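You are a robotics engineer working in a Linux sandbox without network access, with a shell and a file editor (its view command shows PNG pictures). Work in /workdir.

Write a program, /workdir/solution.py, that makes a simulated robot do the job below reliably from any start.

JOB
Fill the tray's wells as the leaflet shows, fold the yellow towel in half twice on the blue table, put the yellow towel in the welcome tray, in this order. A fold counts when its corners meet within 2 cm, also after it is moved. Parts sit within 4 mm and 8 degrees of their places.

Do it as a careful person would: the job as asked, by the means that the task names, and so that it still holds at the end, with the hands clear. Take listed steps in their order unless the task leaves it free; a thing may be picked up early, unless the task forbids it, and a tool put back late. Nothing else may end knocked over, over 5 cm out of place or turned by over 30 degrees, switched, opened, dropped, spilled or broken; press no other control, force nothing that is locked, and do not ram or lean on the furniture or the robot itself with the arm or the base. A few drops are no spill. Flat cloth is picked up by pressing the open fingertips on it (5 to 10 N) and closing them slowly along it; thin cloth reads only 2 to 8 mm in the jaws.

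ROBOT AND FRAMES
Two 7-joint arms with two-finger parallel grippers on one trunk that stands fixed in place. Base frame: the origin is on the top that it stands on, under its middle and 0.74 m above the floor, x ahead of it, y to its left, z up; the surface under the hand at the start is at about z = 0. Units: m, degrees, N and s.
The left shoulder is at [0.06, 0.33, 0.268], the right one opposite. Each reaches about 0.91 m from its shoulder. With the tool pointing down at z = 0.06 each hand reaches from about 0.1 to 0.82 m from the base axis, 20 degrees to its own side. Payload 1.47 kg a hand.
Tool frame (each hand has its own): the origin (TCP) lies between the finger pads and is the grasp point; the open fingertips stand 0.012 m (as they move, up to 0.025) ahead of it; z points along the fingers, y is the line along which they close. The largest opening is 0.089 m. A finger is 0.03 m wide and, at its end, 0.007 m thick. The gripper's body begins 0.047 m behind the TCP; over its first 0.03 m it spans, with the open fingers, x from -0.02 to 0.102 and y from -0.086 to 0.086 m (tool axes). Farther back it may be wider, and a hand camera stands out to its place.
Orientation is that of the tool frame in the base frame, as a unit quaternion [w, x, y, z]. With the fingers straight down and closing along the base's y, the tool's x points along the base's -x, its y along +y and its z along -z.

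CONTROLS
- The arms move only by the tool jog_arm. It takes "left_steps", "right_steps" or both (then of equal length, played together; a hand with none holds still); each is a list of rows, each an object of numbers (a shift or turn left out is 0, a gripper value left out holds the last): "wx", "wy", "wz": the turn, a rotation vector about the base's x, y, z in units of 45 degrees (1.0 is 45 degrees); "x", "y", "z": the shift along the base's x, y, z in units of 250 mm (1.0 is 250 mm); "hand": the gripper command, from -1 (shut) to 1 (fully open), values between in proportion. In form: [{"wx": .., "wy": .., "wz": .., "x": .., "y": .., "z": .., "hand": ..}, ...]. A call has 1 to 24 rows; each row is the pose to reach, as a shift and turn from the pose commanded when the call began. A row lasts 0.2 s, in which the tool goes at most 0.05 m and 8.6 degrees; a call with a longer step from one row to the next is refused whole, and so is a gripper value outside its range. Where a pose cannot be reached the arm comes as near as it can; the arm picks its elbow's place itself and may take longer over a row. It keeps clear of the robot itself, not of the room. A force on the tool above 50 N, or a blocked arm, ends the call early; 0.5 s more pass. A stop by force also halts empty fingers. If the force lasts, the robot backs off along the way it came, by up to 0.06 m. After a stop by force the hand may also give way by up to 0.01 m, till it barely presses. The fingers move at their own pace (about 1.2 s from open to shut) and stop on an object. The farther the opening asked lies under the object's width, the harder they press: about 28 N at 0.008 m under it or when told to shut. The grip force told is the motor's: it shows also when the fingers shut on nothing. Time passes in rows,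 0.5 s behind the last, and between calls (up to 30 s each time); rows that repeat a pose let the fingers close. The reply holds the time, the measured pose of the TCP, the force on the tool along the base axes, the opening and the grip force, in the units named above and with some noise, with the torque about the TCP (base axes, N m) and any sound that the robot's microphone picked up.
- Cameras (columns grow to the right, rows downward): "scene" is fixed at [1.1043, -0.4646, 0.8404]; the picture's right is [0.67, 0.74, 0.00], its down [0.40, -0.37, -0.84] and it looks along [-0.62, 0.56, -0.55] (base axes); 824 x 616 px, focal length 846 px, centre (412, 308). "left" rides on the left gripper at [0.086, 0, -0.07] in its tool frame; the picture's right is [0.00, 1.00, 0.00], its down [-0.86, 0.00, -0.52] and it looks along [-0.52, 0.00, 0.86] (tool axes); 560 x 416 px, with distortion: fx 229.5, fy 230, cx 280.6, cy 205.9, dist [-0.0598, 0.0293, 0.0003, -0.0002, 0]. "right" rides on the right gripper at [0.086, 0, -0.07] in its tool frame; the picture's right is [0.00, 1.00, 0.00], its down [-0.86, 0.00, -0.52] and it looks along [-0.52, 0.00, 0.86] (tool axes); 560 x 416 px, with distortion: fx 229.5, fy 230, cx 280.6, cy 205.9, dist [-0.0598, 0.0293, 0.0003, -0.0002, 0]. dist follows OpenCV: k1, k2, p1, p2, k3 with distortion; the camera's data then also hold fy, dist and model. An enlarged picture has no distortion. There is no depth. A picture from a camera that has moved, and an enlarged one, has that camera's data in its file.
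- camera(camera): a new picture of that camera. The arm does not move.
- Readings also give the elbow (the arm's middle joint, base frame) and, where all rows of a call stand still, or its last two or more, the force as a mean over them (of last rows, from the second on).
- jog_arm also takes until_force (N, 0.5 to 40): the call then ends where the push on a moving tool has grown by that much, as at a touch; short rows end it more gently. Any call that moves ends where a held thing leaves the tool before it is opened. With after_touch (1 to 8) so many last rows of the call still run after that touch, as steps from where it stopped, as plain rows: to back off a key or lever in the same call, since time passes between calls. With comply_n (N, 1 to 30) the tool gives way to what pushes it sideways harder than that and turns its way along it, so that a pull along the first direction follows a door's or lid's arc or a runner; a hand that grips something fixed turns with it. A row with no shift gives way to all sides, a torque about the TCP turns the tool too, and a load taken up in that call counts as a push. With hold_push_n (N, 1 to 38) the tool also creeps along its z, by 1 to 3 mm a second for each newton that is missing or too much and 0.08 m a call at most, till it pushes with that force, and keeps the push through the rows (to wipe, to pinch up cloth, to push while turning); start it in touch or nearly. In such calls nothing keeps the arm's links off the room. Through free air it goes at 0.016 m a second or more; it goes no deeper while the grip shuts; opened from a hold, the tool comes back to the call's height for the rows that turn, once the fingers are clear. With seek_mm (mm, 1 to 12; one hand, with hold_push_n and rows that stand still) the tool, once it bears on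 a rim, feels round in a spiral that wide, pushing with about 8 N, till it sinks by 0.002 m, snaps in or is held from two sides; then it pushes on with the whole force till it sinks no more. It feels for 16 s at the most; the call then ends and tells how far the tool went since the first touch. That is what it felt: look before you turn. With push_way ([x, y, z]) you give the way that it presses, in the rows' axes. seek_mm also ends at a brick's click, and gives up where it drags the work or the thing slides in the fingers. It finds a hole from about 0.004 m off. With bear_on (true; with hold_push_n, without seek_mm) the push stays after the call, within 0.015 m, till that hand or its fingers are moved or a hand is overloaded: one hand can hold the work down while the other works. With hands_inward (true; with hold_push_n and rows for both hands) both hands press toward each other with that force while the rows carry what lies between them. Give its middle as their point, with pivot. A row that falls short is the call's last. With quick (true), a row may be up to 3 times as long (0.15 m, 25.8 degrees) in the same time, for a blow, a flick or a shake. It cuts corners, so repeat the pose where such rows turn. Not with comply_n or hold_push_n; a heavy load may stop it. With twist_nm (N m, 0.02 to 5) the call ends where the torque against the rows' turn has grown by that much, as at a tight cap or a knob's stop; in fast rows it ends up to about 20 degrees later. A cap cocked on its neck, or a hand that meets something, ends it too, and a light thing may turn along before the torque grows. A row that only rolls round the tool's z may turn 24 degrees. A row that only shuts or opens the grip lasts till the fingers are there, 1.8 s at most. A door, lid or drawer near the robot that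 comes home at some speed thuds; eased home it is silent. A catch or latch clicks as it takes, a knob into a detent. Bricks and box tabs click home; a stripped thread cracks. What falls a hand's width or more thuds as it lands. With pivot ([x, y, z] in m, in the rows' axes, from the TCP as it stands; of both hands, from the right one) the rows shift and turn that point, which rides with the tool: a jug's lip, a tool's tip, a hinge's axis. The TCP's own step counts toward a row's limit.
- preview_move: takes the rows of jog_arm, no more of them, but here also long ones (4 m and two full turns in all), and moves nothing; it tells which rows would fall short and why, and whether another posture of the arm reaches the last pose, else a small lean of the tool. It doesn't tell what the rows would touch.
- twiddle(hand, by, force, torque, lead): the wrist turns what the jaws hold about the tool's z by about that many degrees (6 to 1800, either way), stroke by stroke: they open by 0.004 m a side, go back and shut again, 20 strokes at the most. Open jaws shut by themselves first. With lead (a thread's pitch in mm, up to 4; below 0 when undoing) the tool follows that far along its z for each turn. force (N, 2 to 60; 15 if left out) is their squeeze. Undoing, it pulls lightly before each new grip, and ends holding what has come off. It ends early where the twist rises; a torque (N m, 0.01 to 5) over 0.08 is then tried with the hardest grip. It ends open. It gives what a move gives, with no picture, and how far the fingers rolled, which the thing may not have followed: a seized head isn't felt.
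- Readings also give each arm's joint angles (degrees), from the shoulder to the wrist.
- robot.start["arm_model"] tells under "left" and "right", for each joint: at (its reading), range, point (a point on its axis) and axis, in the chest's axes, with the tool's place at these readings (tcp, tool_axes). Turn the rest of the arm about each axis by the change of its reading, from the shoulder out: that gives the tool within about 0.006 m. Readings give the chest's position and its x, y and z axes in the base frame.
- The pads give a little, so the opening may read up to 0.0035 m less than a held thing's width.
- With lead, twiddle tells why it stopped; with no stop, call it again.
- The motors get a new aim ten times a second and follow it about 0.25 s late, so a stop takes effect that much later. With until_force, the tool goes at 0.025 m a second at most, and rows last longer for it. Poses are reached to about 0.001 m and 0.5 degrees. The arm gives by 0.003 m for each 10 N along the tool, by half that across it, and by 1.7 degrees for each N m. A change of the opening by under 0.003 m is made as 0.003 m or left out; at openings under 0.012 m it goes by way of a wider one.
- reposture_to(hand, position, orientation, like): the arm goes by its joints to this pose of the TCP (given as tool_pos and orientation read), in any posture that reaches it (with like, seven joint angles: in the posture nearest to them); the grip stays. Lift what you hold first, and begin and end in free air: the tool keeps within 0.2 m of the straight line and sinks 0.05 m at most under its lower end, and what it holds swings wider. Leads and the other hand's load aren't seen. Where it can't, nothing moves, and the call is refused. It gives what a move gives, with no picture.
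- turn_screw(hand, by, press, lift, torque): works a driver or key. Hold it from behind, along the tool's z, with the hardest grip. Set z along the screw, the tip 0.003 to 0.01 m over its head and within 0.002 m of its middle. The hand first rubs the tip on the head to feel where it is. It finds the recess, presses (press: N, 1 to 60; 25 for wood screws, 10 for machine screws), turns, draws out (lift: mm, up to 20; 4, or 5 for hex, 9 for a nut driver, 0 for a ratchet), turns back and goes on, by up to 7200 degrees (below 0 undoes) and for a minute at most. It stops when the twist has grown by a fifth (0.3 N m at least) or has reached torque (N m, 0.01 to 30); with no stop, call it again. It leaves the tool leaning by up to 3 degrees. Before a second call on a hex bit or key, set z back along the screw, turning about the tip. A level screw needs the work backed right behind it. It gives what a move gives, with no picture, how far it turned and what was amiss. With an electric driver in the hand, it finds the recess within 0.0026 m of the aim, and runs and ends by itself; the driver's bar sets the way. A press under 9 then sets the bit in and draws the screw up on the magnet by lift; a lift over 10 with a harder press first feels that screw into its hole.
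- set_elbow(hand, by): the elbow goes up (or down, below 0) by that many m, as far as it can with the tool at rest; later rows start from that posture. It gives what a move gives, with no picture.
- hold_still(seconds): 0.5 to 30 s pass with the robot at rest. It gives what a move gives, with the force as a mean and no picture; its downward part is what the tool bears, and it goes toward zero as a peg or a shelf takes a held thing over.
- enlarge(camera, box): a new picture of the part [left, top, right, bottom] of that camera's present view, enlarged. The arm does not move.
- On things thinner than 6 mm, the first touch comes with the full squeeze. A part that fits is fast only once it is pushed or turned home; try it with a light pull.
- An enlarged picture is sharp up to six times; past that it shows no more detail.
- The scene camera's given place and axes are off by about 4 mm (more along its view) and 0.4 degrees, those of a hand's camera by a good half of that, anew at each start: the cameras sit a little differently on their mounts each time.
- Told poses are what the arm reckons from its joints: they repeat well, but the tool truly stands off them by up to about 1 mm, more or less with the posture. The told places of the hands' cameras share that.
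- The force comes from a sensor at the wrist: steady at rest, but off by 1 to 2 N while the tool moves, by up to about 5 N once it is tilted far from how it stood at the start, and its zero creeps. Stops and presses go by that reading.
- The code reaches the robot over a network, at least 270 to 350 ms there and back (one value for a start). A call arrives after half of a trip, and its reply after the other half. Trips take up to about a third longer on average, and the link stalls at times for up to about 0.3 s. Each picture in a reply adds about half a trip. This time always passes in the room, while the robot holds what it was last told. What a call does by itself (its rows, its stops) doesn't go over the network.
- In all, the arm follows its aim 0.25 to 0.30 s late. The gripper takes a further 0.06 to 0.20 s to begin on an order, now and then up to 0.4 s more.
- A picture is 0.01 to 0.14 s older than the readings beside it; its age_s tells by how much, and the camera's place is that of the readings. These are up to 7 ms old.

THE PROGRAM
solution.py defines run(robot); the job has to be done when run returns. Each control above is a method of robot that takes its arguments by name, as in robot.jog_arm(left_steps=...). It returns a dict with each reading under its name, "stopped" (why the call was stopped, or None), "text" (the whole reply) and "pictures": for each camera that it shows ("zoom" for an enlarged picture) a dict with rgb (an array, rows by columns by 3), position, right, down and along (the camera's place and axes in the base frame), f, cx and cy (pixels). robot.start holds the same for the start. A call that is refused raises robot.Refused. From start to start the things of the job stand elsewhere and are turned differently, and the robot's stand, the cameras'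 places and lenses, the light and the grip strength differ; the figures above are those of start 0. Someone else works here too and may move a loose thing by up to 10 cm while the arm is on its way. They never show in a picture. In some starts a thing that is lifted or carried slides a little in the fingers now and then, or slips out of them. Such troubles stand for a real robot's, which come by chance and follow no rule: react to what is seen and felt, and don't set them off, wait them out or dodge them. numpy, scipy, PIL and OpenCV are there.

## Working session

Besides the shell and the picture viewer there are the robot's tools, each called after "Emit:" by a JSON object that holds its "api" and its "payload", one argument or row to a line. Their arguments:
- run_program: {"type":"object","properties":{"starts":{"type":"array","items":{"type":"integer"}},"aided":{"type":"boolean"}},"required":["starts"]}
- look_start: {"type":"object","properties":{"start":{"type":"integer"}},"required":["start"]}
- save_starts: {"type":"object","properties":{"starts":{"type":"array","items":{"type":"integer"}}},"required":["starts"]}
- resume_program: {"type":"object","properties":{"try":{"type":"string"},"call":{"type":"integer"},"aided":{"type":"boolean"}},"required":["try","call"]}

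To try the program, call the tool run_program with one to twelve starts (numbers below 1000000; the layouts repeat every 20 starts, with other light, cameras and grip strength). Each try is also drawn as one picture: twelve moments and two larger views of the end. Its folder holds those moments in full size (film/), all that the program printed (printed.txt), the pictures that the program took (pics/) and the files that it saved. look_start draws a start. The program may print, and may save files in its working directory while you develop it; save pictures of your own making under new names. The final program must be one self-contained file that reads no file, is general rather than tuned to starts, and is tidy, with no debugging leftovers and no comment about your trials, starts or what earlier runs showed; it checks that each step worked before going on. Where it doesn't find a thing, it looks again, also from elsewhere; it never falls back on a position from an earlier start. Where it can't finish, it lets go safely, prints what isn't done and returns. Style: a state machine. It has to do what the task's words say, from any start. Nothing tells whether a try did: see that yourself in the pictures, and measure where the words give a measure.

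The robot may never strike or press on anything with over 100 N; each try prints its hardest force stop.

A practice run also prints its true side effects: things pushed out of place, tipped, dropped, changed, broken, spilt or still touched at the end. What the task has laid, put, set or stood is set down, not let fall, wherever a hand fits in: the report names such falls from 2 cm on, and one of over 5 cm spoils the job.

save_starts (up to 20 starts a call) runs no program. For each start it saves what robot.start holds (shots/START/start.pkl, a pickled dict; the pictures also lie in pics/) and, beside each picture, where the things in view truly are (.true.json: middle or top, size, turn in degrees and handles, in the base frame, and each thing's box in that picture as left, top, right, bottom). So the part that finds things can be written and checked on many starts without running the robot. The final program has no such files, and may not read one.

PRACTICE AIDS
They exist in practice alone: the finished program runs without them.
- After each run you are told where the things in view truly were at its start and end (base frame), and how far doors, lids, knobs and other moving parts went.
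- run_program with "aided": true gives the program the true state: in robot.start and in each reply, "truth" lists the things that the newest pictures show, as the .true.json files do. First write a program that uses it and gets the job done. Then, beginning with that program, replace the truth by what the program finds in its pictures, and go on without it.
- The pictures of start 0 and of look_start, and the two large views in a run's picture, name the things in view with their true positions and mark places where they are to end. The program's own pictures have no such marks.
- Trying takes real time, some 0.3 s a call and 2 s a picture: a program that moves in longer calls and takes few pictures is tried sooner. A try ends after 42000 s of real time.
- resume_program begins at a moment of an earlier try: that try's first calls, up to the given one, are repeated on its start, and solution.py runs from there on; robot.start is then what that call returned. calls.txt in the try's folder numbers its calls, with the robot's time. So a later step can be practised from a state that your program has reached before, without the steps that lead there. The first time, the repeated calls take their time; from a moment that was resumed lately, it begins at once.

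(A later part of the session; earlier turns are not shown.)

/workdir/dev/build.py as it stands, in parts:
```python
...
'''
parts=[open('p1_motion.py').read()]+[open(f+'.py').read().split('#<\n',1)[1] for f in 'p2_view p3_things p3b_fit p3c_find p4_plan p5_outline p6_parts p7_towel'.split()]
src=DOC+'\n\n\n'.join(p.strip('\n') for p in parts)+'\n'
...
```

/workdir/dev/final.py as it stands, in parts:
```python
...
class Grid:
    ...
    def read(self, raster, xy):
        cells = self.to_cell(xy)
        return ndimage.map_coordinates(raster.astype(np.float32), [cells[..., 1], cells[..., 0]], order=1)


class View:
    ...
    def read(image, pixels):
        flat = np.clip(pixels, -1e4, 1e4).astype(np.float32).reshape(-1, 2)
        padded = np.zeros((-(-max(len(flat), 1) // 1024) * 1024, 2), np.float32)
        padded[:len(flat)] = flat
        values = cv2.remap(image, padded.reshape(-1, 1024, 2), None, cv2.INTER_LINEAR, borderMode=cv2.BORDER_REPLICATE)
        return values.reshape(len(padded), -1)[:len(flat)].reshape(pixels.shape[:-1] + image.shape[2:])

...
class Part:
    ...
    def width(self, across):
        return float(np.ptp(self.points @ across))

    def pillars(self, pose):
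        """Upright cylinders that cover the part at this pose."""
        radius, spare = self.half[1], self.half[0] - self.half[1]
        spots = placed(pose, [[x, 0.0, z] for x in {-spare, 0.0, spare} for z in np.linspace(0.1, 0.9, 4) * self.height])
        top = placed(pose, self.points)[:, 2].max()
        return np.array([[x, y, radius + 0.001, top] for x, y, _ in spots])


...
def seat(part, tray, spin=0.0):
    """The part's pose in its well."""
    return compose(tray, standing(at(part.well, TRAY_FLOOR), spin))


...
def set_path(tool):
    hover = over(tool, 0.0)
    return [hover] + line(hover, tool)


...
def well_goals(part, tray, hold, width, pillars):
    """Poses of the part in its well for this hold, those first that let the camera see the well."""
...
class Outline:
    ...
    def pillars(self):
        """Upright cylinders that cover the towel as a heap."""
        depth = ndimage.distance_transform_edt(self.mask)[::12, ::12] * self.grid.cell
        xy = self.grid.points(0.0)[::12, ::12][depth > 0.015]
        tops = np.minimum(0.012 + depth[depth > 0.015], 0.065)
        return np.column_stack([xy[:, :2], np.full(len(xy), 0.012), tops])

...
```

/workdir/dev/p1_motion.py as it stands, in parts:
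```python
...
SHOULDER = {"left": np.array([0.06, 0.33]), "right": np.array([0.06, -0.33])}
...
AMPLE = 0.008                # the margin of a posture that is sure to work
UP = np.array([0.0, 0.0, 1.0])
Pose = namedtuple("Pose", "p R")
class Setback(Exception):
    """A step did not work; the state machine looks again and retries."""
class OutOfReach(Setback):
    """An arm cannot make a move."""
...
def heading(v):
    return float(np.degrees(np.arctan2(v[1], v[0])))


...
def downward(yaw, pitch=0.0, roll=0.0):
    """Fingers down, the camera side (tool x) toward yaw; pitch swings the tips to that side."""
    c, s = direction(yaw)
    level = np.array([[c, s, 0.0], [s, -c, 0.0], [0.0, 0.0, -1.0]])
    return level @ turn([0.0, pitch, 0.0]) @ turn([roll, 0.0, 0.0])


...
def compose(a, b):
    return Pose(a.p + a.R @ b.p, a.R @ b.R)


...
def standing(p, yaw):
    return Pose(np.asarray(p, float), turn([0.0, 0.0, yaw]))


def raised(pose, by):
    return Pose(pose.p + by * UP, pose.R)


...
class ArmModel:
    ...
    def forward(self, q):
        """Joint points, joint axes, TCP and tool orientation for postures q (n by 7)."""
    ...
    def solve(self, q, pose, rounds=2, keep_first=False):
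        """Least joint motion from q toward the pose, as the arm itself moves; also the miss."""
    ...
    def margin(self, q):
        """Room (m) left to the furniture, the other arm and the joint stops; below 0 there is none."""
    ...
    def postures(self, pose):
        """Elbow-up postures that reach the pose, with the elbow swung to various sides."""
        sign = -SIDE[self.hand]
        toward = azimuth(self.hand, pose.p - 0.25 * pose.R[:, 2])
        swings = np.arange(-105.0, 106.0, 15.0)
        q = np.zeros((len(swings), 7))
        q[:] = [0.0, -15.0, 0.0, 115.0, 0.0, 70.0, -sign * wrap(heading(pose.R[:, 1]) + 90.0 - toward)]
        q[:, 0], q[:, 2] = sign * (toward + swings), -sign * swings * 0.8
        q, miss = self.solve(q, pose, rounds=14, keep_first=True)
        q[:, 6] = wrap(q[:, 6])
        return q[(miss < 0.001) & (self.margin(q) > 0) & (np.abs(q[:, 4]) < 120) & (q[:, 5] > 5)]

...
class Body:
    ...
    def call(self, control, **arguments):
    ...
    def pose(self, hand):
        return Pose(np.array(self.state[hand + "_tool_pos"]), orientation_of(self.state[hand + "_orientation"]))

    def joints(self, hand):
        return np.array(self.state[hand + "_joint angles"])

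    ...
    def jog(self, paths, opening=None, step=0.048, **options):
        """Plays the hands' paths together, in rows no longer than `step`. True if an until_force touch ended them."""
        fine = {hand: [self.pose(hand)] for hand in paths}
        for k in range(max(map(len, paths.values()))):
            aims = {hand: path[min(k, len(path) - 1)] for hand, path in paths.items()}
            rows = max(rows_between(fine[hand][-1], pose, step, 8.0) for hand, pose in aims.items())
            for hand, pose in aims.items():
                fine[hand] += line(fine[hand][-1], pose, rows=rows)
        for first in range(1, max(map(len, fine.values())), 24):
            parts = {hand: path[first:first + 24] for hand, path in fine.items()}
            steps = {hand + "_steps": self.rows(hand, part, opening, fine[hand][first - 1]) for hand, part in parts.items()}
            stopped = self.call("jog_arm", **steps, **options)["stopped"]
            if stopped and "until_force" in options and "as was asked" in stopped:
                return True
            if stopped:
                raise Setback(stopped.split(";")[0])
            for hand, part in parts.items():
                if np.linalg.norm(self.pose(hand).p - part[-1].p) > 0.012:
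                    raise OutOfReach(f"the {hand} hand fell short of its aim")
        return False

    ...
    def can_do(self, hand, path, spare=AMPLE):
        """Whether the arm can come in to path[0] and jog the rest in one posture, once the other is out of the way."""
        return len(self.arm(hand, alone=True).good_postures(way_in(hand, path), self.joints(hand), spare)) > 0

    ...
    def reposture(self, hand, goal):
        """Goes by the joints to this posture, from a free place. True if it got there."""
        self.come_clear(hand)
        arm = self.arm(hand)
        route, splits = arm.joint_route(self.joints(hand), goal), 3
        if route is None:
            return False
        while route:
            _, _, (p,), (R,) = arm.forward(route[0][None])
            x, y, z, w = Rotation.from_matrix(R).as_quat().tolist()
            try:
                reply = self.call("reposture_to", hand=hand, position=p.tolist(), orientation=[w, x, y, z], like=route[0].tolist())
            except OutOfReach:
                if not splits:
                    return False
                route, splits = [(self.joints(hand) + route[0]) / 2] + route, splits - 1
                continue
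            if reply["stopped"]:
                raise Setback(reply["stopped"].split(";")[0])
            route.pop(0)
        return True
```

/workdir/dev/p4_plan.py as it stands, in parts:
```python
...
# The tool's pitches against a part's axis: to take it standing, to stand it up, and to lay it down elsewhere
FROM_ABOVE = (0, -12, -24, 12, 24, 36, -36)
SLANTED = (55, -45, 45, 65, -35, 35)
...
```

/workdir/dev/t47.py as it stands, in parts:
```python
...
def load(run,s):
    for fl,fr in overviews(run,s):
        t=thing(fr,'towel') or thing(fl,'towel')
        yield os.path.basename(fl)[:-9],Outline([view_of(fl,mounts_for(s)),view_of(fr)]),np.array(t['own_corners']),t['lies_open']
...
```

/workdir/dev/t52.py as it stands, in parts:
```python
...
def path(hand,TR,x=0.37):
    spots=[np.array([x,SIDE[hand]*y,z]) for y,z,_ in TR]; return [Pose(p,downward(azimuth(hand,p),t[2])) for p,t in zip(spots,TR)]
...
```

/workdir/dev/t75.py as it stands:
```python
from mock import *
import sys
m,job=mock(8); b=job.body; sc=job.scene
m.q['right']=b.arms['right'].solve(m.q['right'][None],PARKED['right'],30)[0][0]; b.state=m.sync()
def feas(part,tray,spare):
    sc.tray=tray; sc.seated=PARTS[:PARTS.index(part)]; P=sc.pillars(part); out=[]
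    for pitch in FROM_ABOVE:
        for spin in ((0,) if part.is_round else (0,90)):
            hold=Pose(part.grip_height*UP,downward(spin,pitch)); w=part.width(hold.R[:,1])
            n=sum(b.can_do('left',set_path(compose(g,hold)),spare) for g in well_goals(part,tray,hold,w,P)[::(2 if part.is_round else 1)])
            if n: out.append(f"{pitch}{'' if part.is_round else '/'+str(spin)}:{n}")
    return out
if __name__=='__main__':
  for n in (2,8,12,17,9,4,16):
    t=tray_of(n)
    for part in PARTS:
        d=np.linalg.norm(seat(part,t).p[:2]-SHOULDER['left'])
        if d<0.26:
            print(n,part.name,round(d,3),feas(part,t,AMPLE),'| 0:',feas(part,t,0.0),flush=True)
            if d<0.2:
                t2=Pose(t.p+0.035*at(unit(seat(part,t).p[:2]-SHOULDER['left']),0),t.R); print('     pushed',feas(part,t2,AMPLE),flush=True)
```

```bash
cd /workdir/runs; for r in 045_start32 044_start28 037_start8 037_start17 037_start2 045_start22; do echo == $r; head -c 400 $r/printed.txt; echo; grep -c "" $r/log.txt; grep "^# " $r/log.txt | awk '{printf "%s:%s ", substr($2,1,5),$3}' | cut -c1-400; echo; done; sed -n 124,131p 037_start12/log.txt | cut -c1-420; grep -n "" 045_start32/log.txt | sed -n 108,150p | cut -c1-200
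```

```text
== 045_start32
sur tak:tuml sea tak:shal sea tak:gell sea tak:lotl sea tak:soal sea che
116 VOWE o0.25 >DRAW
142 VOWE o0.35 >DRAW
177 VOWE o0.51 >SPRE
192 VOWE o0.60 >DRAW
210 VOWE o0.42 >SPRE
225 VOWE o0.87 >FIRS
strip: 0.509 by 0.162, fill 0.95
256 CSTR strip 451,-254,3 457,244,5 453,249,10 448,-240,9 >SECO
packet: 0.256 by 0.172, fill 0.92
279 CPAC SPREAD 10 0,0,4 -3,5,9 -7,2,15 -7,-4,29 >STOW
end STOW call 2
354
SURVE:0 CHOOS:10 TAKE:10 SEAT:17 CHOOS:27 TAKE:27 SEAT:34 CHOOS:44 TAKE:44 SEAT:53 CHOOS:65 TAKE:65 SEAT:74 CHOOS:85 TAKE:85 SEAT:94 CHOOS:105 CHECK:105 VIEW_:113 DRAW_:116 VIEW_:139 DRAW_:142 VIEW_:174 SPREA:177 VIEW_:189 DRAW_:192 VIEW_:207 SPREA:210 VIEW_:222 FIRST:225 CHECK:248 SECON:256 CHECK:269 STOW:283 CHECK:302 STOW:311 

== 044_start28
sur tak:tuml sea tak:shal sea tak:gell sea tak:lotl sea tak:soal sea che
121 VOWE o0.26 >DRAW
139 VOWE o0.41 >DRAW
158 VOWE o0.50 >SPRE
173 VOWE o0.64 >SPRE
190 VOWE o0.77 >FIRS
strip: 0.508 by 0.161, fill 0.92
220 CSTR strip 454,-230,9 434,263,9 438,257,4 453,-241,4 >SECO
packet: 0.258 by 0.171, fill 0.91
243 CPAC SPREAD 7 0,0,3 -3,6,8 -2,3,14 -5,4,24 >STOW
packet: 0.247 by 0.161, fill 0.87
264 C
297
SURVE:0 CHOOS:16 TAKE:16 SEAT:23 CHOOS:33 TAKE:33 SEAT:42 CHOOS:52 TAKE:52 SEAT:61 CHOOS:71 TAKE:71 SEAT:80 CHOOS:93 TAKE:93 SEAT:100 CHOOS:112 CHECK:112 VIEW_:118 DRAW_:121 VIEW_:136 DRAW_:139 VIEW_:155 SPREA:158 VIEW_:170 SPREA:173 VIEW_:187 FIRST:190 CHECK:212 SECON:220 CHECK:233 STOW:243 CHECK:261 

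== 037_start8
TAKE: stopped in row 8 (left hand): the held thing left the tool
SET_DOWN: stopped in row 13 (left hand): the held thing left the tool
SEAT: stopped in row 5 (left hand): the held thing left the tool
GIVEUP the gel could not be put into its well
sur tak:tuml sea tak:shal sea tak:gell rec sea tak:gell set rec sea tak:gelr set tak:gell sea rec sea tak:gell sea sea tak:gell sea sea
end CHOOSE call 20
243
SURVE:0 CHOOS:17 TAKE:17 SEAT:24 CHOOS:34 TAKE:34 SEAT:41 CHOOS:51 TAKE:51 RECOV:58 CHOOS:61 SEARC:61 CHOOS:67 TAKE:67 SET_D:74 RECOV:76 CHOOS:79 SEARC:79 CHOOS:85 TAKE:85 SET_D:94 CHOOS:101 TAKE:101 SEAT:112 RECOV:113 CHOOS:116 SEARC:116 CHOOS:131 TAKE:131 CHOOS:134 CHOOS:134 SEARC:134 CHOOS:142 CHOOS:142 SEARC:142 CHOOS:176 TAKE:176 CHOOS:179 SEARC:179 CHOOS:185 CHOOS:185 SEARC:185 CHOOS:200 

== 037_start17


== 037_start2
SEAT: the left hand fell short of its aim
sur tak:tuml sea tak:shal sea rec set tak:shal sea tak:gell sea tak:lotl sea tak:soal sea che
141 VOWE o0.26 >SPRE
157 VOWE o0.46 >SPRE
172 VOWE o0.44 >SPRE
SPREAD: the towel has been moved
180 VOWE o0.44 >SPRE
196 VOWE o0.56 >SPRE
SPREAD: the left arm has no safe way there
202 VOWE o0.56 >SPRE
217 VOWE o0.40 >SPRE
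232 VOWE o0.44 >DRAW
255 VOWE o0.46 >SPRE
423
SURVE:0 CHOOS:16 TAKE:16 SEAT:23 CHOOS:35 TAKE:35 SEAT:42 RECOV:51 SET_D:53 CHOOS:62 TAKE:62 SEAT:69 CHOOS:81 TAKE:81 SEAT:88 CHOOS:98 TAKE:98 SEAT:105 CHOOS:115 TAKE:115 SEAT:122 CHOOS:132 CHECK:132 VIEW_:138 SPREA:141 VIEW_:154 SPREA:157 VIEW_:169 SPREA:172 RECOV:174 VIEW_:177 SPREA:180 VIEW_:193 SPREA:196 RECOV:197 VIEW_:199 SPREA:202 VIEW_:214 SPREA:217 VIEW_:229 DRAW_:232 VIEW_:252 SPREA:255 

== 045_start22
SEAT: the left hand fell short of its aim
sur tak:tuml sea set tak:tuml sea tak:shal sea rec set tak:shal sea sea tak:gell sea tak:lotl sea tak:soal sea che
192 VOWE o0.26 >DRAW
210 VOWE o0.47 >SPRE
226 VOWE o0.65 >DRAW
244 VOWE o0.56 >SPRE
259 VOWE o0.78 >FIRS
strip: 0.511 by 0.160, fill 0.93
289 CSTR strip 458,-236,10 457,256,8 459,249,3 458,-250,3 >SECO
packet: 0.256 by 0.165, fill 0.94
310 CPA
362
SURVE:0 CHOOS:10 TAKE:10 SEAT:17 SET_D:43 CHOOS:50 TAKE:50 SEAT:57 CHOOS:67 TAKE:67 SEAT:74 RECOV:83 SET_D:85 CHOOS:94 TAKE:94 SEAT:103 SEAT:114 CHOOS:124 TAKE:124 SEAT:131 CHOOS:141 TAKE:141 SEAT:148 CHOOS:158 TAKE:158 SEAT:165 CHOOS:175 CHECK:175 VIEW_:189 DRAW_:192 VIEW_:207 SPREA:210 VIEW_:223 DRAW_:226 VIEW_:241 SPREA:244 VIEW_:256 FIRST:259 CHECK:281 SECON:289 CHECK:300 STOW:314 

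# SEAT 108
109 t=211/584 jog_arm {'left_steps': 10}  |l [0.458, 0.1442, 0.261] o=0.0488 F=[-0.2, -0.3, -0.6] e=0.02
110 t=215/597 reposture_to {'hand': 'left'}  |l [0.3706, 0.6413, 0.2601] o=0.0488 F=[0.0, -0.5, -1.2] e=0.24
111 t=215/598 preview_move {'left_steps': 12}  left hand would fall short: row 12 (row 12: the arm would meet the robot's body; short by 0.01 m and 0.0 degrees; another posture of the arm reaches t
# RECOVER 111
112 t=217/601 hold_still {'seconds': 0.5} 
113 t=218/605 jog_arm {'left_steps': 1}  |l [0.3707, 0.6412, 0.2599] o=0.0488 F=[0.0, -0.5, -1.1] e=0.24
# SET_DOWN 113
108:93 t=184/867 jog_arm {'left_steps': 1}  |l [0.3005, -0.237, 0.0551] o=0.0489 F=[0.2, -0.3, 0.9] e=0.07
109:94 t=186/881 jog_arm {'left_steps': 8}  |l [0.3014, -0.2379, 0.17] o=0.0489 F=[-0.2, -0.7, -0.3] e=0.08
110:# SEAT 94
111:95 t=186/883 preview_move {'left_steps': 24}  every row is in reach
112:96 t=192/912 jog_arm {'left_steps': 24}  |l [0.1426, 0.5371, 0.1758] o=0.0489 F=[-0.1, 0.0, -0.4] e=0.16
113:97 t=193/919 jog_arm {'left_steps': 1}  |l [0.1115, 0.5074, 0.1755] o=0.0489 F=[-0.4, -0.1, -0.6] e=0.17
114:98 t=193/922 camera {'camera': 'left'} 
115:99 t=196/933 jog_arm {'left_steps': 3}  |l [0.112, 0.5071, 0.1013] o=0.0489 F=[-0.3, -0.1, -0.7] e=0.16
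116:100 t=196/936 camera {'camera': 'left'} 
117:101 t=197/944 jog_arm {'left_steps': 1}  |l [0.1119, 0.507, 0.0979] o=0.0489 F=[-0.2, 0.2, -0.4] e=0.16
118:102 t=200/963 jog_arm {'left_steps': 2, 'until_force': 3}  |l [0.1116, 0.5068, 0.0606] o=0.0489 F=[0.0, 1.1, -0.7] e=0.13 stopped in row 2 (left hand): the force on the tool changed by as much as 
119:103 t=202/971 jog_arm {'left_steps': 1}  |l [0.1116, 0.5068, 0.0607] o=0.0605 F=[0.0, -0.3, 0.1] e=0.13
120:104 t=203/977 jog_arm {'left_steps': 4}  |l [0.1117, 0.5064, 0.1423] o=0.0605 F=[-0.2, 0.0, -0.2] e=0.14
121:105 t=203/981 camera {'camera': 'left'} 
122:# CHOOSE 105
123:# CHECK_WELLS 105
124:106 t=207/995 jog_arm {'left_steps': 9}  |l [0.2858, 0.6264, 0.2602] o=0.0605 F=[0.0, 0.0, -0.2] e=0.13
125:107 t=213/1018 reposture_to {'hand': 'left'}  |l [0.4245, 0.5757, 0.3195] o=0.0605 F=[-0.4, 0.2, 0.3] e=0.09
126:108 t=213/1019 preview_move {'left_steps': 2}  every row is in reach
127:109 t=215/1024 jog_arm {'left_steps': 2}  |l [0.4304, 0.58, 0.3206] o=0.0605 F=[-0.5, -0.1, 0.2] e=0.09
128:110 t=215/1027 camera {'camera': 'left'} 
129:111 t=215/1029 preview_move {'left_steps': 9}  every row is in reach
130:112 t=218/1038 jog_arm {'left_steps': 8}  |l [0.1357, 0.6171, 0.2303] o=0.0605 F=[-0.2, 0.1, 0.1] e=0.05
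131:113 t=218/1041 camera {'camera': 'left'} 
132:# VIEW_TOWEL 113
133:114 t=224/1060 jog_arm {'left_steps': 15, 'right_steps': 15}  |l [0.4502, 0.1702, 0.3294] o=0.0451 F=[1.0, -0.4, 0.4] e=0.09 |r [0.4497, -0.1702, 0.33] o=0.0451 F=[0.0, -0.4, 0.6] e=0.11
134:115 t=224/1062 camera {'camera': 'left'} 
135:116 t=224/1066 camera {'camera': 'right'} 
136:# DRAW_OUT 116
137:117 t=224/1070 preview_move {'left_steps': 11}  every row is in reach
138:118 t=229/1085 jog_arm {'left_steps': 10}  |l [0.4303, 0.5793, 0.3198] o=0.0451 F=[-0.3, 0.2, 0.2] e=0.09
139:119 t=229/1087 preview_move {'right_steps': 24}  every row is in reach
140:120 t=232/1098 jog_arm {'right_steps': 9}  |r [0.3219, 0.0716, 0.1038] o=0.0451 F=[-0.1, -0.3, 0.8] e=0.14
141:121 t=232/1100 camera {'camera': 'right'} 
142:122 t=234/1111 jog_arm {'right_steps': 2}  |r [0.3209, 0.0734, 0.0588] o=0.0451 F=[-0.1, 0.1, 0.7] e=0.16
143:123 t=237/1147 jog_arm {'right_steps': 11, 'until_force': 5}  |r [0.3223, 0.0751, 0.0329] o=0.0451 F=[0.3, -0.8, 3.3] e=0.17 stopped in row 8 (right hand): the force on the tool changed by as much
144:124 t=239/1195 jog_arm {'right_steps': 8, 'hold_push_n': 8}  |r [0.3203, 0.0956, 0.0331] o=0.0084 F=[0.0, -0.2, 9.3] e=0.17
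145:125 t=240/1225 jog_arm {'right_steps': 6, 'until_force': 3}  |r [0.3202, 0.0954, 0.0342] o=0.0084 F=[0.5, 0.0, 4.1] e=0.17 stopped in row 2 (right hand): the force on the tool changed by as much a
146:126 t=243/1272 jog_arm {'right_steps': 7}  |r [0.3214, 0.0753, 0.032] o=0.0451 F=[0.3, 0.9, 4.6] e=0.17
147:127 t=244/1301 jog_arm {'right_steps': 1}  |r [0.3224, 0.076, 0.0325] o=0.0356 F=[-0.1, 1.5, 6.2] e=0.17
148:128 t=246/1325 jog_arm {'right_steps': 2}  |r [0.3201, 0.0712, 0.1011] o=0.0351 F=[0.1, 0.0, 0.4] e=0.14
149:129 t=246/1328 camera {'camera': 'right'} 
150:130 t=247/1332 jog_arm {'right_steps': 2}  |r [0.3208, 0.0685, 0.0594] o=0.0351 F=[0.1, -0.2, 0.3] e=0.15head: cannot open '037_start17/printed.txt' for reading: No such file or directory
grep: 037_start17/log.txt: No such file or directory
grep: 037_start17/log.txt: No such file or directory
```

```bash
cd /workdir/dev; cat > t77.py <<'EOF'
from t75 import *
import p1_motion
rng=np.random.default_rng(int(sys.argv[1])); N=int(sys.argv[2]); PIT=(0,-12,12,-24,-6,6,-9,-18,17)
def first(part,tray,spare,pitches):
    sc.tray=tray; sc.seated=PARTS[:PARTS.index(part)]; P=sc.pillars(part); out=[]
    for pitch in pitches:
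        for spin in ((0,) if part.is_round else (0,90)):
            hold=Pose(part.grip_height*UP,downward(spin,pitch)); w=part.width(hold.R[:,1])
            if any(b.can_do('left',set_path(compose(g,hold)),spare) for g in well_goals(part,tray,hold,w,P)):
                if part.is_round: return [pitch]
                out.append(pitch)
    return out
k=0
while k<N:
    t=standing([rng.uniform(0.22,0.31),rng.uniform(0.49,0.73),0],rng.uniform(-180,180))
    d=[np.linalg.norm(seat(p,t).p[:2]-SHOULDER['left']) for p in PARTS]
    if min(d)<0.175 or min(d)>0.215: continue
    k+=1; row=[]
    for p,dd in zip(PARTS,d):
        if dd<0.23:
            a=first(p,t,AMPLE,PIT); z=[] if a else first(p,t,0.0,PIT)
            row.append(f"{p.name[:3]} {dd:.3f} {a}{'' if a else ' 0:'+str(z)}")
    print(t.p[:2].round(2),round(heading(t.R[:,0])),' | '.join(row),flush=True)
EOF
(python3 t77.py 0 20 > o0.txt &  python3 t77.py 1 20 > o1.txt; wait); cat o0.txt o1.txt
```

```text
[0.27 0.56] 62 tum 0.204 [-12] | sha 0.202 [-12] | gel 0.217 [-12]
[0.31 0.6 ] 93 tum 0.210 [-12]
[0.26 0.62] 103 tum 0.197 [-12]
[0.25 0.63] 19 soa 0.205 [12, 6, -9]
[0.31 0.58] 19 soa 0.215 [12]
[0.29 0.59] 119 tum 0.215 [-12]
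[0.28 0.56] 73 tum 0.178 [-12] | sha 0.200 [-12] | gel 0.229 [-12]
[0.23 0.58] -25 soa 0.198 [12, -6, 6, -9]
[0.25 0.55] 131 tum 0.182 [-24]
[0.23 0.61] 88 tum 0.186 [-12] | sha 0.211 [-12]
[0.29 0.51] -38 lot 0.229 [0] | soa 0.175 [12]
[0.28 0.57] 76 tum 0.184 [-12] | sha 0.209 [-12]
[0.26 0.61] 104 tum 0.191 [-12]
[0.25 0.59] 15 lot 0.209 [-12] | soa 0.175 [] 0:[]
[0.25 0.53] -39 soa 0.186 [12, -9]
[0.29 0.51] -53 soa 0.211 [12, -6, 6, -9]
[0.23 0.49] -64 soa 0.207 [12, -6, 6, -9]
[0.31 0.55] 119 tum 0.213 [-12]
[0.24 0.63] 13 soa 0.195 [12, -9]
[0.25 0.63] 23 soa 0.210 [12, -9]
[0.31 0.56] -28 soa 0.212 [12, -6, -9]
[0.29 0.59] 18 soa 0.208 [12]
[0.27 0.52] 44 tum 0.204 [-12] | sha 0.179 [-24] | gel 0.176 [-24] | lot 0.187 [-24] | soa 0.212 [-24, -18]
[0.22 0.62] -15 soa 0.210 [12, -6, -9]
[0.23 0.64] 127 tum 0.211 [-12]
[0.27 0.55] 122 tum 0.186 [-24]
[0.27 0.61] 91 tum 0.199 [-12]
[0.24 0.64] 110 tum 0.206 [-12]
[0.29 0.51] 117 tum 0.182 [-24]
[0.28 0.53] -37 soa 0.193 [12, -9]
[0.22 0.55] -28 lot 0.228 [0] | soa 0.177 [12]
[0.28 0.52] -45 soa 0.199 [12, -6, 6, -9]
[0.26 0.58] -8 lot 0.228 [0] | soa 0.175 [12]
[0.24 0.59] -13 soa 0.184 [-9]
[0.24 0.62] 21 soa 0.198 [12, -9]
[0.26 0.59] 27 lot 0.215 [-12] | soa 0.200 [] 0:[]
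[0.28 0.55] -36 soa 0.204 [12, -6, 6, -9]
[0.24 0.63] 110 tum 0.196 [-12]
[0.29 0.53] 46 tum 0.224 [0] | sha 0.206 [-12] | gel 0.207 [-12] | lot 0.221 [-12]
[0.27 0.6 ] 15 lot 0.229 [0] | soa 0.196 [12]
```

```bash
cd /workdir/runs; grep -H "left the tool" */log.txt | sed -E 's/jog_arm \{([^}]*)\}/\1/; s/F=\[[^]]*\]//g; s/: the held thing.*//' | cut -c1-170; ls -d 0[0-5]*_start* | wc -l; cat 057_start48/printed.txt | head -30
```

```text
011_start2/log.txt:87 t=154/432 'left_steps': 3  |l [0.3762, -0.1601, 0.1714] o=0.0432  e=0.24 stopped in row 3 (left hand)
011_start5/log.txt:80 t=151/416 'left_steps': 3  |l [0.4108, -0.1246, 0.1717] o=0.0433  e=0.23 heard: thud stopped in row 3 (left hand)
011_start8/log.txt:12 t=23/55 'left_steps': 3  |l [0.3588, -0.0062, 0.1827] o=0.0488  e=0.09 stopped in row 3 (left hand)
011_start9/log.txt:50 t=95/264 'left_steps': 15  |l [0.4649, 0.2454, 0.1768] o=0.0231  e=0.06 heard: thud stopped in row 7 (left hand)
011_start9/log.txt:75 t=122/345 'left_steps': 3  |l [0.2199, -0.1479, 0.1703] o=0.0439  e=0.14 stopped in row 3 (left hand)
013_start1/log.txt:21 t=295/254 'right_steps': 2  |r [0.3914, -0.1372, 0.0762] o=0.0008  e=0.26 hardest press of base, trunk or arm so far: 73 N stopped in row 2 (right h
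022_start1/log.txt:23 t=427/343 'left_steps': 2, 'right_steps': 2  |l [0.3665, 0.1769, 0.0849] o=0.0  e=0.10 |r [0.3565, -0.2618, 0.0862] o=0.0044  e=0.05 hardest press o
030_start18/log.txt:37 t=67/197 'right_steps': 8  |r [0.227, 0.0008, 0.1755] o=0.0491  e=0.02 stopped in row 8 (right hand)
030_start18/log.txt:164 t=287/882 'left_steps': 10  |l [0.4594, 0.1446, 0.2596] o=0.0428  e=0.07 heard: thud stopped in row 10 (left hand)
030_start7/log.txt:128 t=227/730 'left_steps': 8  |l [0.2614, -0.2379, 0.1703] o=0.0428  e=0.18 stopped in row 8 (left hand)
030_start7/log.txt:287 t=488/1523 'right_steps': 8  |r [0.3311, 0.0086, 0.1702] o=0.0127  e=0.10 heard: thud stopped in row 8 (right hand)
031_start1/log.txt:169 t=527/2779 'left_steps': 10  |l [0.5259, 0.3745, 0.3302] o=0.0  e=0.10 stopped in row 5 (left hand)
037_start7/log.txt:133 t=246/695 'left_steps': 11  |l [0.3601, -0.1368, 0.1957] o=0.0425  e=0.17 heard: thud stopped in row 4 (left hand)
037_start7/log.txt:153 t=287/780 'left_steps': 8  |l [0.3081, -0.2014, 0.1709] o=0.0428  e=0.18 heard: thud stopped in row 8 (left hand)
037_start7/log.txt:178 t=338/920 reposture_to {'hand': 'left'}  |l [0.4982, 0.2889, 0.2625] o=0.0418  e=0.08 heard: thud stopped (left hand)
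037_start8/log.txt:58 t=105/294 'left_steps': 8  |l [0.4718, 0.0755, 0.172] o=0.0212  e=0.14 stopped in row 8 (left hand)
037_start8/log.txt:76 t=138/367 'left_steps': 13  |l [0.355, 0.0126, 0.1595] o=0.0212  e=0.24 heard: thud stopped in row 13 (left hand)
037_start8/log.txt:113 t=212/545 'left_steps': 5  |l [0.4593, 0.1442, 0.2596] o=0.0212  e=0.07 heard: thud stopped in row 5 (left hand)
037_start9/log.txt:89 t=168/471 'left_steps': 8  |l [0.2214, -0.1501, 0.1704] o=0.0404  e=0.18 stopped in row 8 (left hand)
044_start23/log.txt:93 t=170/593 'left_steps': 15  |l [0.4101, 0.1244, 0.1722] o=0.0211  e=0.06 heard: thud stopped in row 4 (left hand)
044_start23/log.txt:388 t=695/4374 'left_steps': 6  |l [0.3701, -0.1503, 0.3604] o=0.0  e=0.13 stopped in row 6 (left hand)
044_start23/log.txt:590 t=1054/6295 'left_steps': 6  |l [0.378, -0.1367, 0.3394] o=0.0004  e=0.13 stopped in row 6 (left hand)
045_start30/log.txt:217 t=433/2359 'right_steps': 2  |r [0.2653, -0.3032, 0.099] o=0.0361  e=-0.02 stopped in row 2 (right hand)
045_start35/log.txt:59 t=113/434 'left_steps': 24  |l [0.41, 0.3185, 0.1745] o=0.0211  e=0.01 heard: thud stopped in row 18 (left hand)
045_start35/log.txt:137 t=260/1106 'left_steps': 24  |l [0.4095, 0.3327, 0.1726] o=0.042  e=0.01 heard: thud stopped in row 12 (left hand)
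056_start39/log.txt:652 t=1261/8716 'left_steps': 15, 'right_steps': 15  |l [0.3551, 0.1148, 0.1125] o=0.0061  |r [0.2192, -0.2061, 0.1197] o=0.0  stopped in row 3 (right
056_start43/log.txt:39 t=68/264 'left_steps': 15  |l [0.4106, 0.1786, 0.17] o=0.0248  heard: thud stopped in row 4 (left hand)
056_start43/log.txt:122 t=222/808 'left_steps': 22  |l [0.371, -0.0414, 0.1759] o=0.0192  heard: thud stopped in row 6 (left hand)
056_start43/log.txt:175 t=318/1144 'left_steps': 9  |l [0.3306, 0.0091, 0.1694] o=0.0192  stopped in row 9 (left hand)
056_start43/log.txt:195 t=359/1272 'left_steps': 8  |l [0.3043, -0.0606, 0.1193] o=0.0192  stopped in row 7 (left hand)
056_start43/log.txt:230 t=429/1491 'left_steps': 17  |l [0.333, -0.0197, 0.1572] o=0.0192  heard: thud stopped in row 11 (left hand)
057_start43/log.txt:61 t=109/362 'left_steps': 8  |l [0.1863, -0.257, 0.173] o=0.0216  stopped in row 8 (left hand)
057_start44/log.txt:61 t=119/388 'left_steps': 24  |l [0.4092, 0.2755, 0.1727] o=0.0212  heard: thud stopped in row 14 (left hand)
057_start50/log.txt:93 t=186/592 'left_steps': 21  |l [0.4108, 0.0092, 0.1703] o=0.0428  heard: thud stopped in row 7 (left hand)
127
SEAT: stopped in row 1 (left hand): the arm was blocked (forearm on something outside)
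RECOVER: stopped in row 2 (left hand): the arm was blocked (forearm on something outside)
TAKE: the fingers met something over the lotion
TAKE: the fingers met something over the lotion
TAKE: the fingers met something over the lotion
TAKE: the fingers met something over the lotion
TAKE: the fingers met something over the lotion
After the first fold the corners lie about 0.4 cm apart.
After the first fold the corners lie about 0.8 cm apart.
After the second fold the corners lie about 1.3 cm apart.
Stopped, since the time is up. Not done: the towel is not folded twice; the towel is not in the tray.
```

```bash
cd /workdir/runs; grep -n "" 057_start48/log.txt | sed -n 135,260p | grep -v preview | cut -c1-150 | grep -n "#\|stopped\|camera" | cut -d: -f2- | awk '{printf "%s | ", $0} END {print ""}' | sed "s/camera {'camera': //g; s/t=0\/[0-9]* //g" | cut -c1-2500; ls 057_start48/pics | grep png | tr '\n' ' ' | cut -c1-900
```

```text
137:117 'left'}  | 138:# CHOOSE 117 | 139:# TAKE 117 | 142:120 'left'}  | 143:# CHOOSE 120 | 144:# TAKE 120 | 149:125 'left'}  | 150:# CHOOSE 125 | 151:# SEARCH 125 | 154:128 'left'}  | 157:131 'left'}  | 160:134 'left'}  | 163:137 'left'}  | 166:140 'left'}  | 167:# CHOOSE 140 | 168:# TAKE 140 | 171:143 'left'}  | 173:145 t=289/1068 jog_arm {'left_steps': 2, 'until_force': 6}  |l [0.1787, 0.5143, 0.0658] o=0.0488 F=[-0.3, 0.6, 0.6] stopped in row 2 (left hand):  | 174:# RECOVER 145 | 178:# CHOOSE 148 | 179:# SEARCH 148 | 182:151 'left'}  | 185:154 'left'}  | 188:157 'left'}  | 191:160 'left'}  | 194:163 'left'}  | 195:# CHOOSE 163 | 196:# TAKE 163 | 199:166 'left'}  | 201:168 t=328/1291 jog_arm {'left_steps': 2, 'until_force': 6}  |l [0.1783, 0.515, 0.0653] o=0.0488 F=[0.2, 0.5, 1.4] stopped in row 2 (left hand): th | 202:# RECOVER 168 | 206:#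 CHOOSE 171 | 207:# SEARCH 171 | 210:174 'left'}  | 213:177 'left'}  | 216:180 'left'}  | 219:183 'left'}  | 222:186 'left'}  | 223:# CHOOSE 186 | 224:# TAKE 186 | 227:189 'left'}  | 228:# CHOOSE 189 | 229:# TAKE 189 | 234:194 'left'}  | 235:# CHOOSE 194 | 236:# SEARCH 194 | 239:197 'left'}  | 242:200 'left'}  | 245:203 'left'}  | 248:206 'left'}  | 251:209 'left'}  | 252:# CHOOSE 209 | 253:# TAKE 209 | 256:212 'left'}  | 257:# CHOOSE 212 | 258:# SEARCH 212 | 
000_left.png 000_right.png 000_scene.png 006_left.png 007_right.png 012_left.png 016_left.png 026_left.png 028_left.png 035_left.png 041_left.png 051_left.png 053_left.png 058_left.png 066_left.png 073_left.png 082_left.png 084_left.png 090_left.png 096_left.png 1002_left.png 1015_left.png 1016_right.png 1018_left.png 1019_right.png 1030_left.png 1031_right.png 1033_left.png 1034_right.png 1042_left.png 1043_right.png 1056_left.png 1057_right.png 1059_left.png 1060_zoom.png 1061_right.png 1062_zoom.png 1067_left.png 1076_left.png 1080_left.png 1081_zoom.png 1085_left.png 1092_left.png 1096_left.png 109_left.png 1105_left.png 1108_left.png 1114_left.png 1117_left.png 111_left.png 1120_left.png 1122_left.png 1123_right.png 1128_left.png 1143_left.png 1144_right.png 1149_right.png 1162_left.png 1163_right.png 1166_left.png 1167_right.png 1178_left.png 1179_right.png 1182_left.png 1183_right
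```

```bash
cd /workdir/runs/057_start48; ls pics | grep png | sort -n | sed -n 20,50p | tr '\n' ' '; python3 - <<'EOF'
import cv2,glob,numpy as np,os,json
fs=sorted(glob.glob('pics/*_left.png'),key=lambda f:int(os.path.basename(f).split('_')[0]))
sel=[]
for f in fs:
    j=json.load(open(f.replace('.png','.json')))
    if 120<int(os.path.basename(f).split('_')[0])<220 and j['position'][1]>0.42: sel.append(f)
print(sel)
ims=[cv2.imread(f) for f in sel[:4]]
cv2.imwrite('/workdir/view/a.jpg',np.vstack([np.hstack(ims[:2]),np.hstack(ims[2:4])]))
EOF
```

```text
096_left.png 109_left.png 111_left.png 127_left.png 135_left.png 138_left.png 142_left.png 145_left.png 148_left.png 154_left.png 157_left.png 160_left.png 164_left.png 167_left.png 171_left.png 174_left.png 183_left.png 186_left.png 189_left.png 193_left.png 196_left.png 199_left.png 208_left.png 211_left.png 214_left.png 218_left.png 221_left.png 224_left.png 230_left.png 233_left.png 236_left.png ['pics/145_left.png', 'pics/148_left.png', 'pics/154_left.png', 'pics/157_left.png', 'pics/160_left.png', 'pics/164_left.png', 'pics/167_left.png', 'pics/171_left.png', 'pics/174_left.png', 'pics/183_left.png', 'pics/186_left.png', 'pics/189_left.png', 'pics/193_left.png', 'pics/196_left.png', 'pics/199_left.png', 'pics/208_left.png', 'pics/211_left.png', 'pics/214_left.png', 'pics/218_left.png']
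```

View /workdir/view/a.jpg

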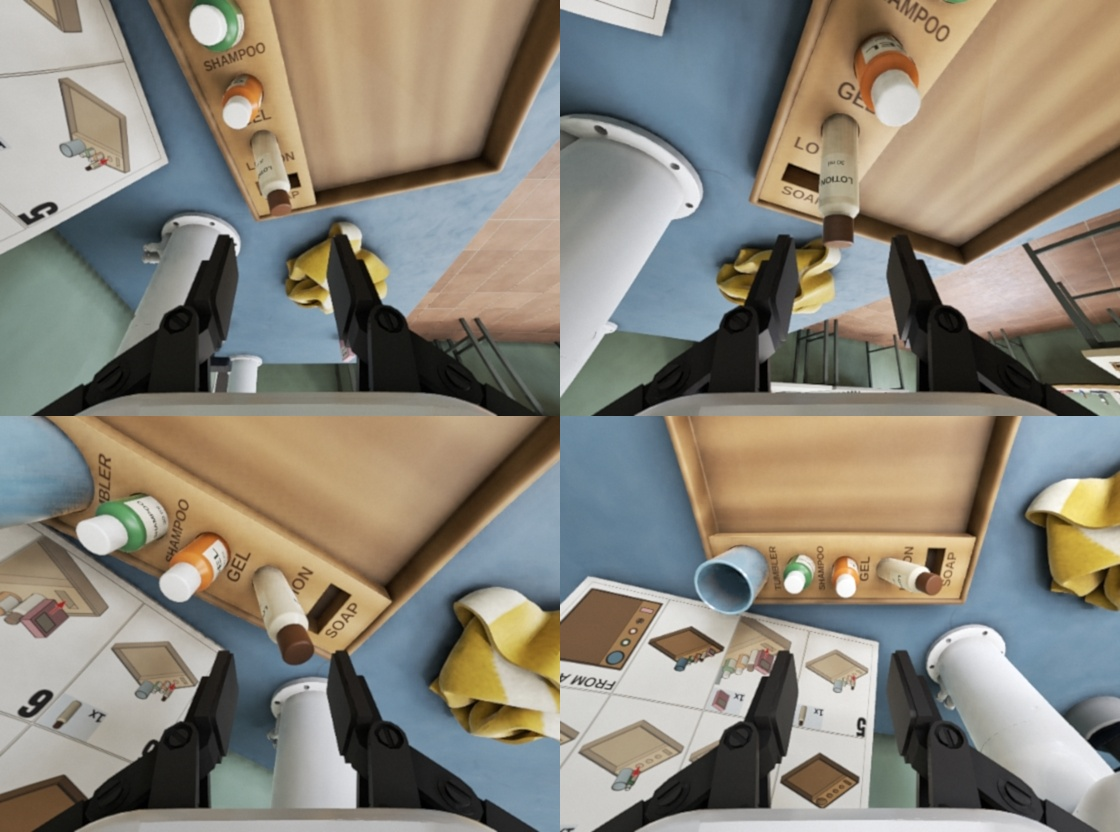

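```bash
cd /workdir/dev; python3 - <<'EOF'
s=open('p1_motion.py').read()
s=s.replace('''            stopped = self.call("jog_arm", **steps, **options)["stopped"]
            if stopped and "until_force" in options and "as was asked" in stopped:
                return True
            if stopped:
''','''            before = {hand: self.joints(hand) for hand in paths}
            stopped = self.call("jog_arm", **steps, **options)["stopped"]
            if stopped and "until_force" in options and "as was asked" in stopped:
                return True
            if stopped and "was blocked" in stopped:
                for hand in paths:
                    self.swing_back(hand, before[hand])
                raise OutOfReach(stopped.split(";")[0])
            if stopped:
''')
s=s.replace('''            _, _, (p,), (R,) = arm.forward(route[0][None])
            x, y, z, w = Rotation.from_matrix(R).as_quat().tolist()
            try:
                reply = self.call("reposture_to", hand=hand, position=p.tolist(), orientation=[w, x, y, z], like=route[0].tolist())
            except OutOfReach:
                if not splits:
                    return False
                route, splits = [(self.joints(hand) + route[0]) / 2] + route, splits - 1
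                continue
            if reply["stopped"]:
                raise Setback(reply["stopped"].split(";")[0])
            route.pop(0)
        return True
''','''            try:
                self.go_by_joints(hand, route[0])
                route.pop(0)
            except OutOfReach:
                if not splits:
                    return False
                route, splits = [(self.joints(hand) + route[0]) / 2] + route, splits - 1
        return True

    def go_by_joints(self, hand, q):
        _, _, (p,), (R,) = self.arms[hand].forward(q[None])
        x, y, z, w = Rotation.from_matrix(R).as_quat().tolist()
        stopped = self.call("reposture_to", hand=hand, position=p.tolist(), orientation=[w, x, y, z], like=q.tolist())["stopped"]
        if stopped:
            raise Setback(stopped.split(";")[0])

    def swing_back(self, hand, before):
        """Brings an elbow that has strayed into something back to where it was, with the tool a little higher."""
        arm, aim = self.arm(hand), raised(self.pose(hand), 0.02)
        way = arm.solve(np.linspace(self.joints(hand), before, 4)[1:], aim, rounds=6)[0]
        if arm.margin(way[-1:])[0] > arm.margin(self.joints(hand)[None])[0] + AMPLE:
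            for q in way:
                self.go_by_joints(hand, q)
''')
s=s.replace("swings = np.arange(-105.0, 106.0, 15.0)","swings = np.arange(-105.0, 106.0, 10.0)")
open('p1_motion.py','w').write(s)
s=open('p4_plan.py').read()
s=s.replace("FROM_ABOVE = (0, -12, -24, 12, 24, 36, -36)","FROM_ABOVE = (0, -8, -12, -24, 12, 24, 36, -36)")
open('p4_plan.py','w').write(s)
EOF
sed -i 's/for n in (2,8,12,17,9,4,16)/for n in (2,8,12,17)/' t75.py; python3 t75.py; grep -h "" ../runs/057_start43/printed.txt; ls ../runs/057_start43/film | head -20; cat t66.py | head -30
```

```text
2 tumbler 0.186 ['-8:2', '-12:3', '-24:6', '12:4'] | 0: ['-8:3', '-12:4', '-24:7', '12:5']
     pushed ['0:10', '-8:5', '-12:5', '-24:5', '12:7']
2 shampoo 0.229 ['-8:3', '-12:3', '-24:4', '12:4'] | 0: ['0:6', '-8:3', '-12:3', '-24:4', '12:4']
8 gel 0.251 ['0:7', '-8:6', '-12:4', '-24:2', '12:6'] | 0: ['0:7', '-8:8', '-12:4', '-24:2', '12:6']
8 lotion 0.214 ['-8:3', '-12:4', '-24:1', '12:5'] | 0: ['0:6', '-8:3', '-12:4', '-24:1', '12:6']
8 soap 0.182 [] | 0: ['12/90:1']
     pushed ['-8/90:1', '12/90:1']
12 lotion 0.241 ['0:6', '-8:4', '-12:4', '-24:1', '12:5'] | 0: ['0:7', '-8:5', '-12:4', '-24:2', '12:5']
12 soap 0.187 ['-8/90:1'] | 0: ['-8/90:1']
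     pushed ['-8/90:1', '12/90:1']
17 lotion 0.222 ['0:7', '-8:4', '-12:3', '-24:2', '12:4'] | 0: ['0:7', '-8:5', '-12:4', '-24:3', '12:4']
17 soap 0.182 ['12/90:1'] | 0: ['12/90:1']
     pushed ['-8/90:1', '12/90:1']
TAKE: stopped in row 8 (left hand): the held thing left the tool
After the first fold the corners lie about 0.6 cm apart.
After the first fold the corners lie about 0.7 cm apart.
After the second fold the corners lie about 0.9 cm apart.
After the way into the tray the corners lie about 1.8 cm apart.
The wells are filled, and the towel lies folded in the tray.
00_0s.png
01_29s.png
02_57s.png
03_87s.png
04_110s.png
05_148s.png
06_187s.png
07_234s.png
08_296s.png
09_391s.png
10_487s.png
11_574s.png
from t48 import *
import p5_outline, inspect
src=inspect.getsource(p5_outline.corner_spread).replace("    return float(np.linalg.norm(np.array(tips)","""    im=view.sample(view.rgb,spots)[...,::-1].clip(0,255).astype(np.uint8).copy(); im[~cloth]=im[~cloth]*0.7+np.array([76,0,0]); im[face]=im[face]*0.8+np.array([0,50,0])
    for t in tips: cv2.circle(im,tuple(grid.to_cell(t).round().astype(int).tolist()),5,(0,0,255),2)
    IMS.append(im)
    return float(np.linalg.norm(np.array(tips)""")
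IMS=[]; exec(src)
for a in sys.argv[1:]:
  for d in sorted(glob.glob(f'/workdir/runs/{a}*')):
    run,s=d.split('/')[-1].split('_start')
    for st,fs in pics_by_state(run,s):
        for f,z in zip(fs,fs[1:]):
            if 'zoom' in z and st in('CHECK_PACKET','CHECK_STOWED'):
                floor=0.006*(st=='CHECK_STOWED'); top=floor+0.024; v=view_of(f); j=json.load(open(z[:-3]+'json')); j['rgb']=cv2.imread(z)[...,::-1]; zv=View(j,None,v.table_colour)
                spot=zv.on_level(zv.size/2,top)[:2]; k=Outline([v],around(spot),(floor+top)/2).corner_near(spot,0.035)
                e=corner_spread(zv,k,floor,top); cv2.putText(IMS[-1],f'{s} {os.path.basename(z)[:3]} {e*1000:.0f}',(5,20),0,0.6,(255,255,255),2)
while len(IMS)%5: IMS.append(IMS[0]*0)
cv2.imwrite('/workdir/view/a.jpg',np.vstack([np.hstack(IMS[k:k+5]) for k in range(0,len(IMS),5)]))
```

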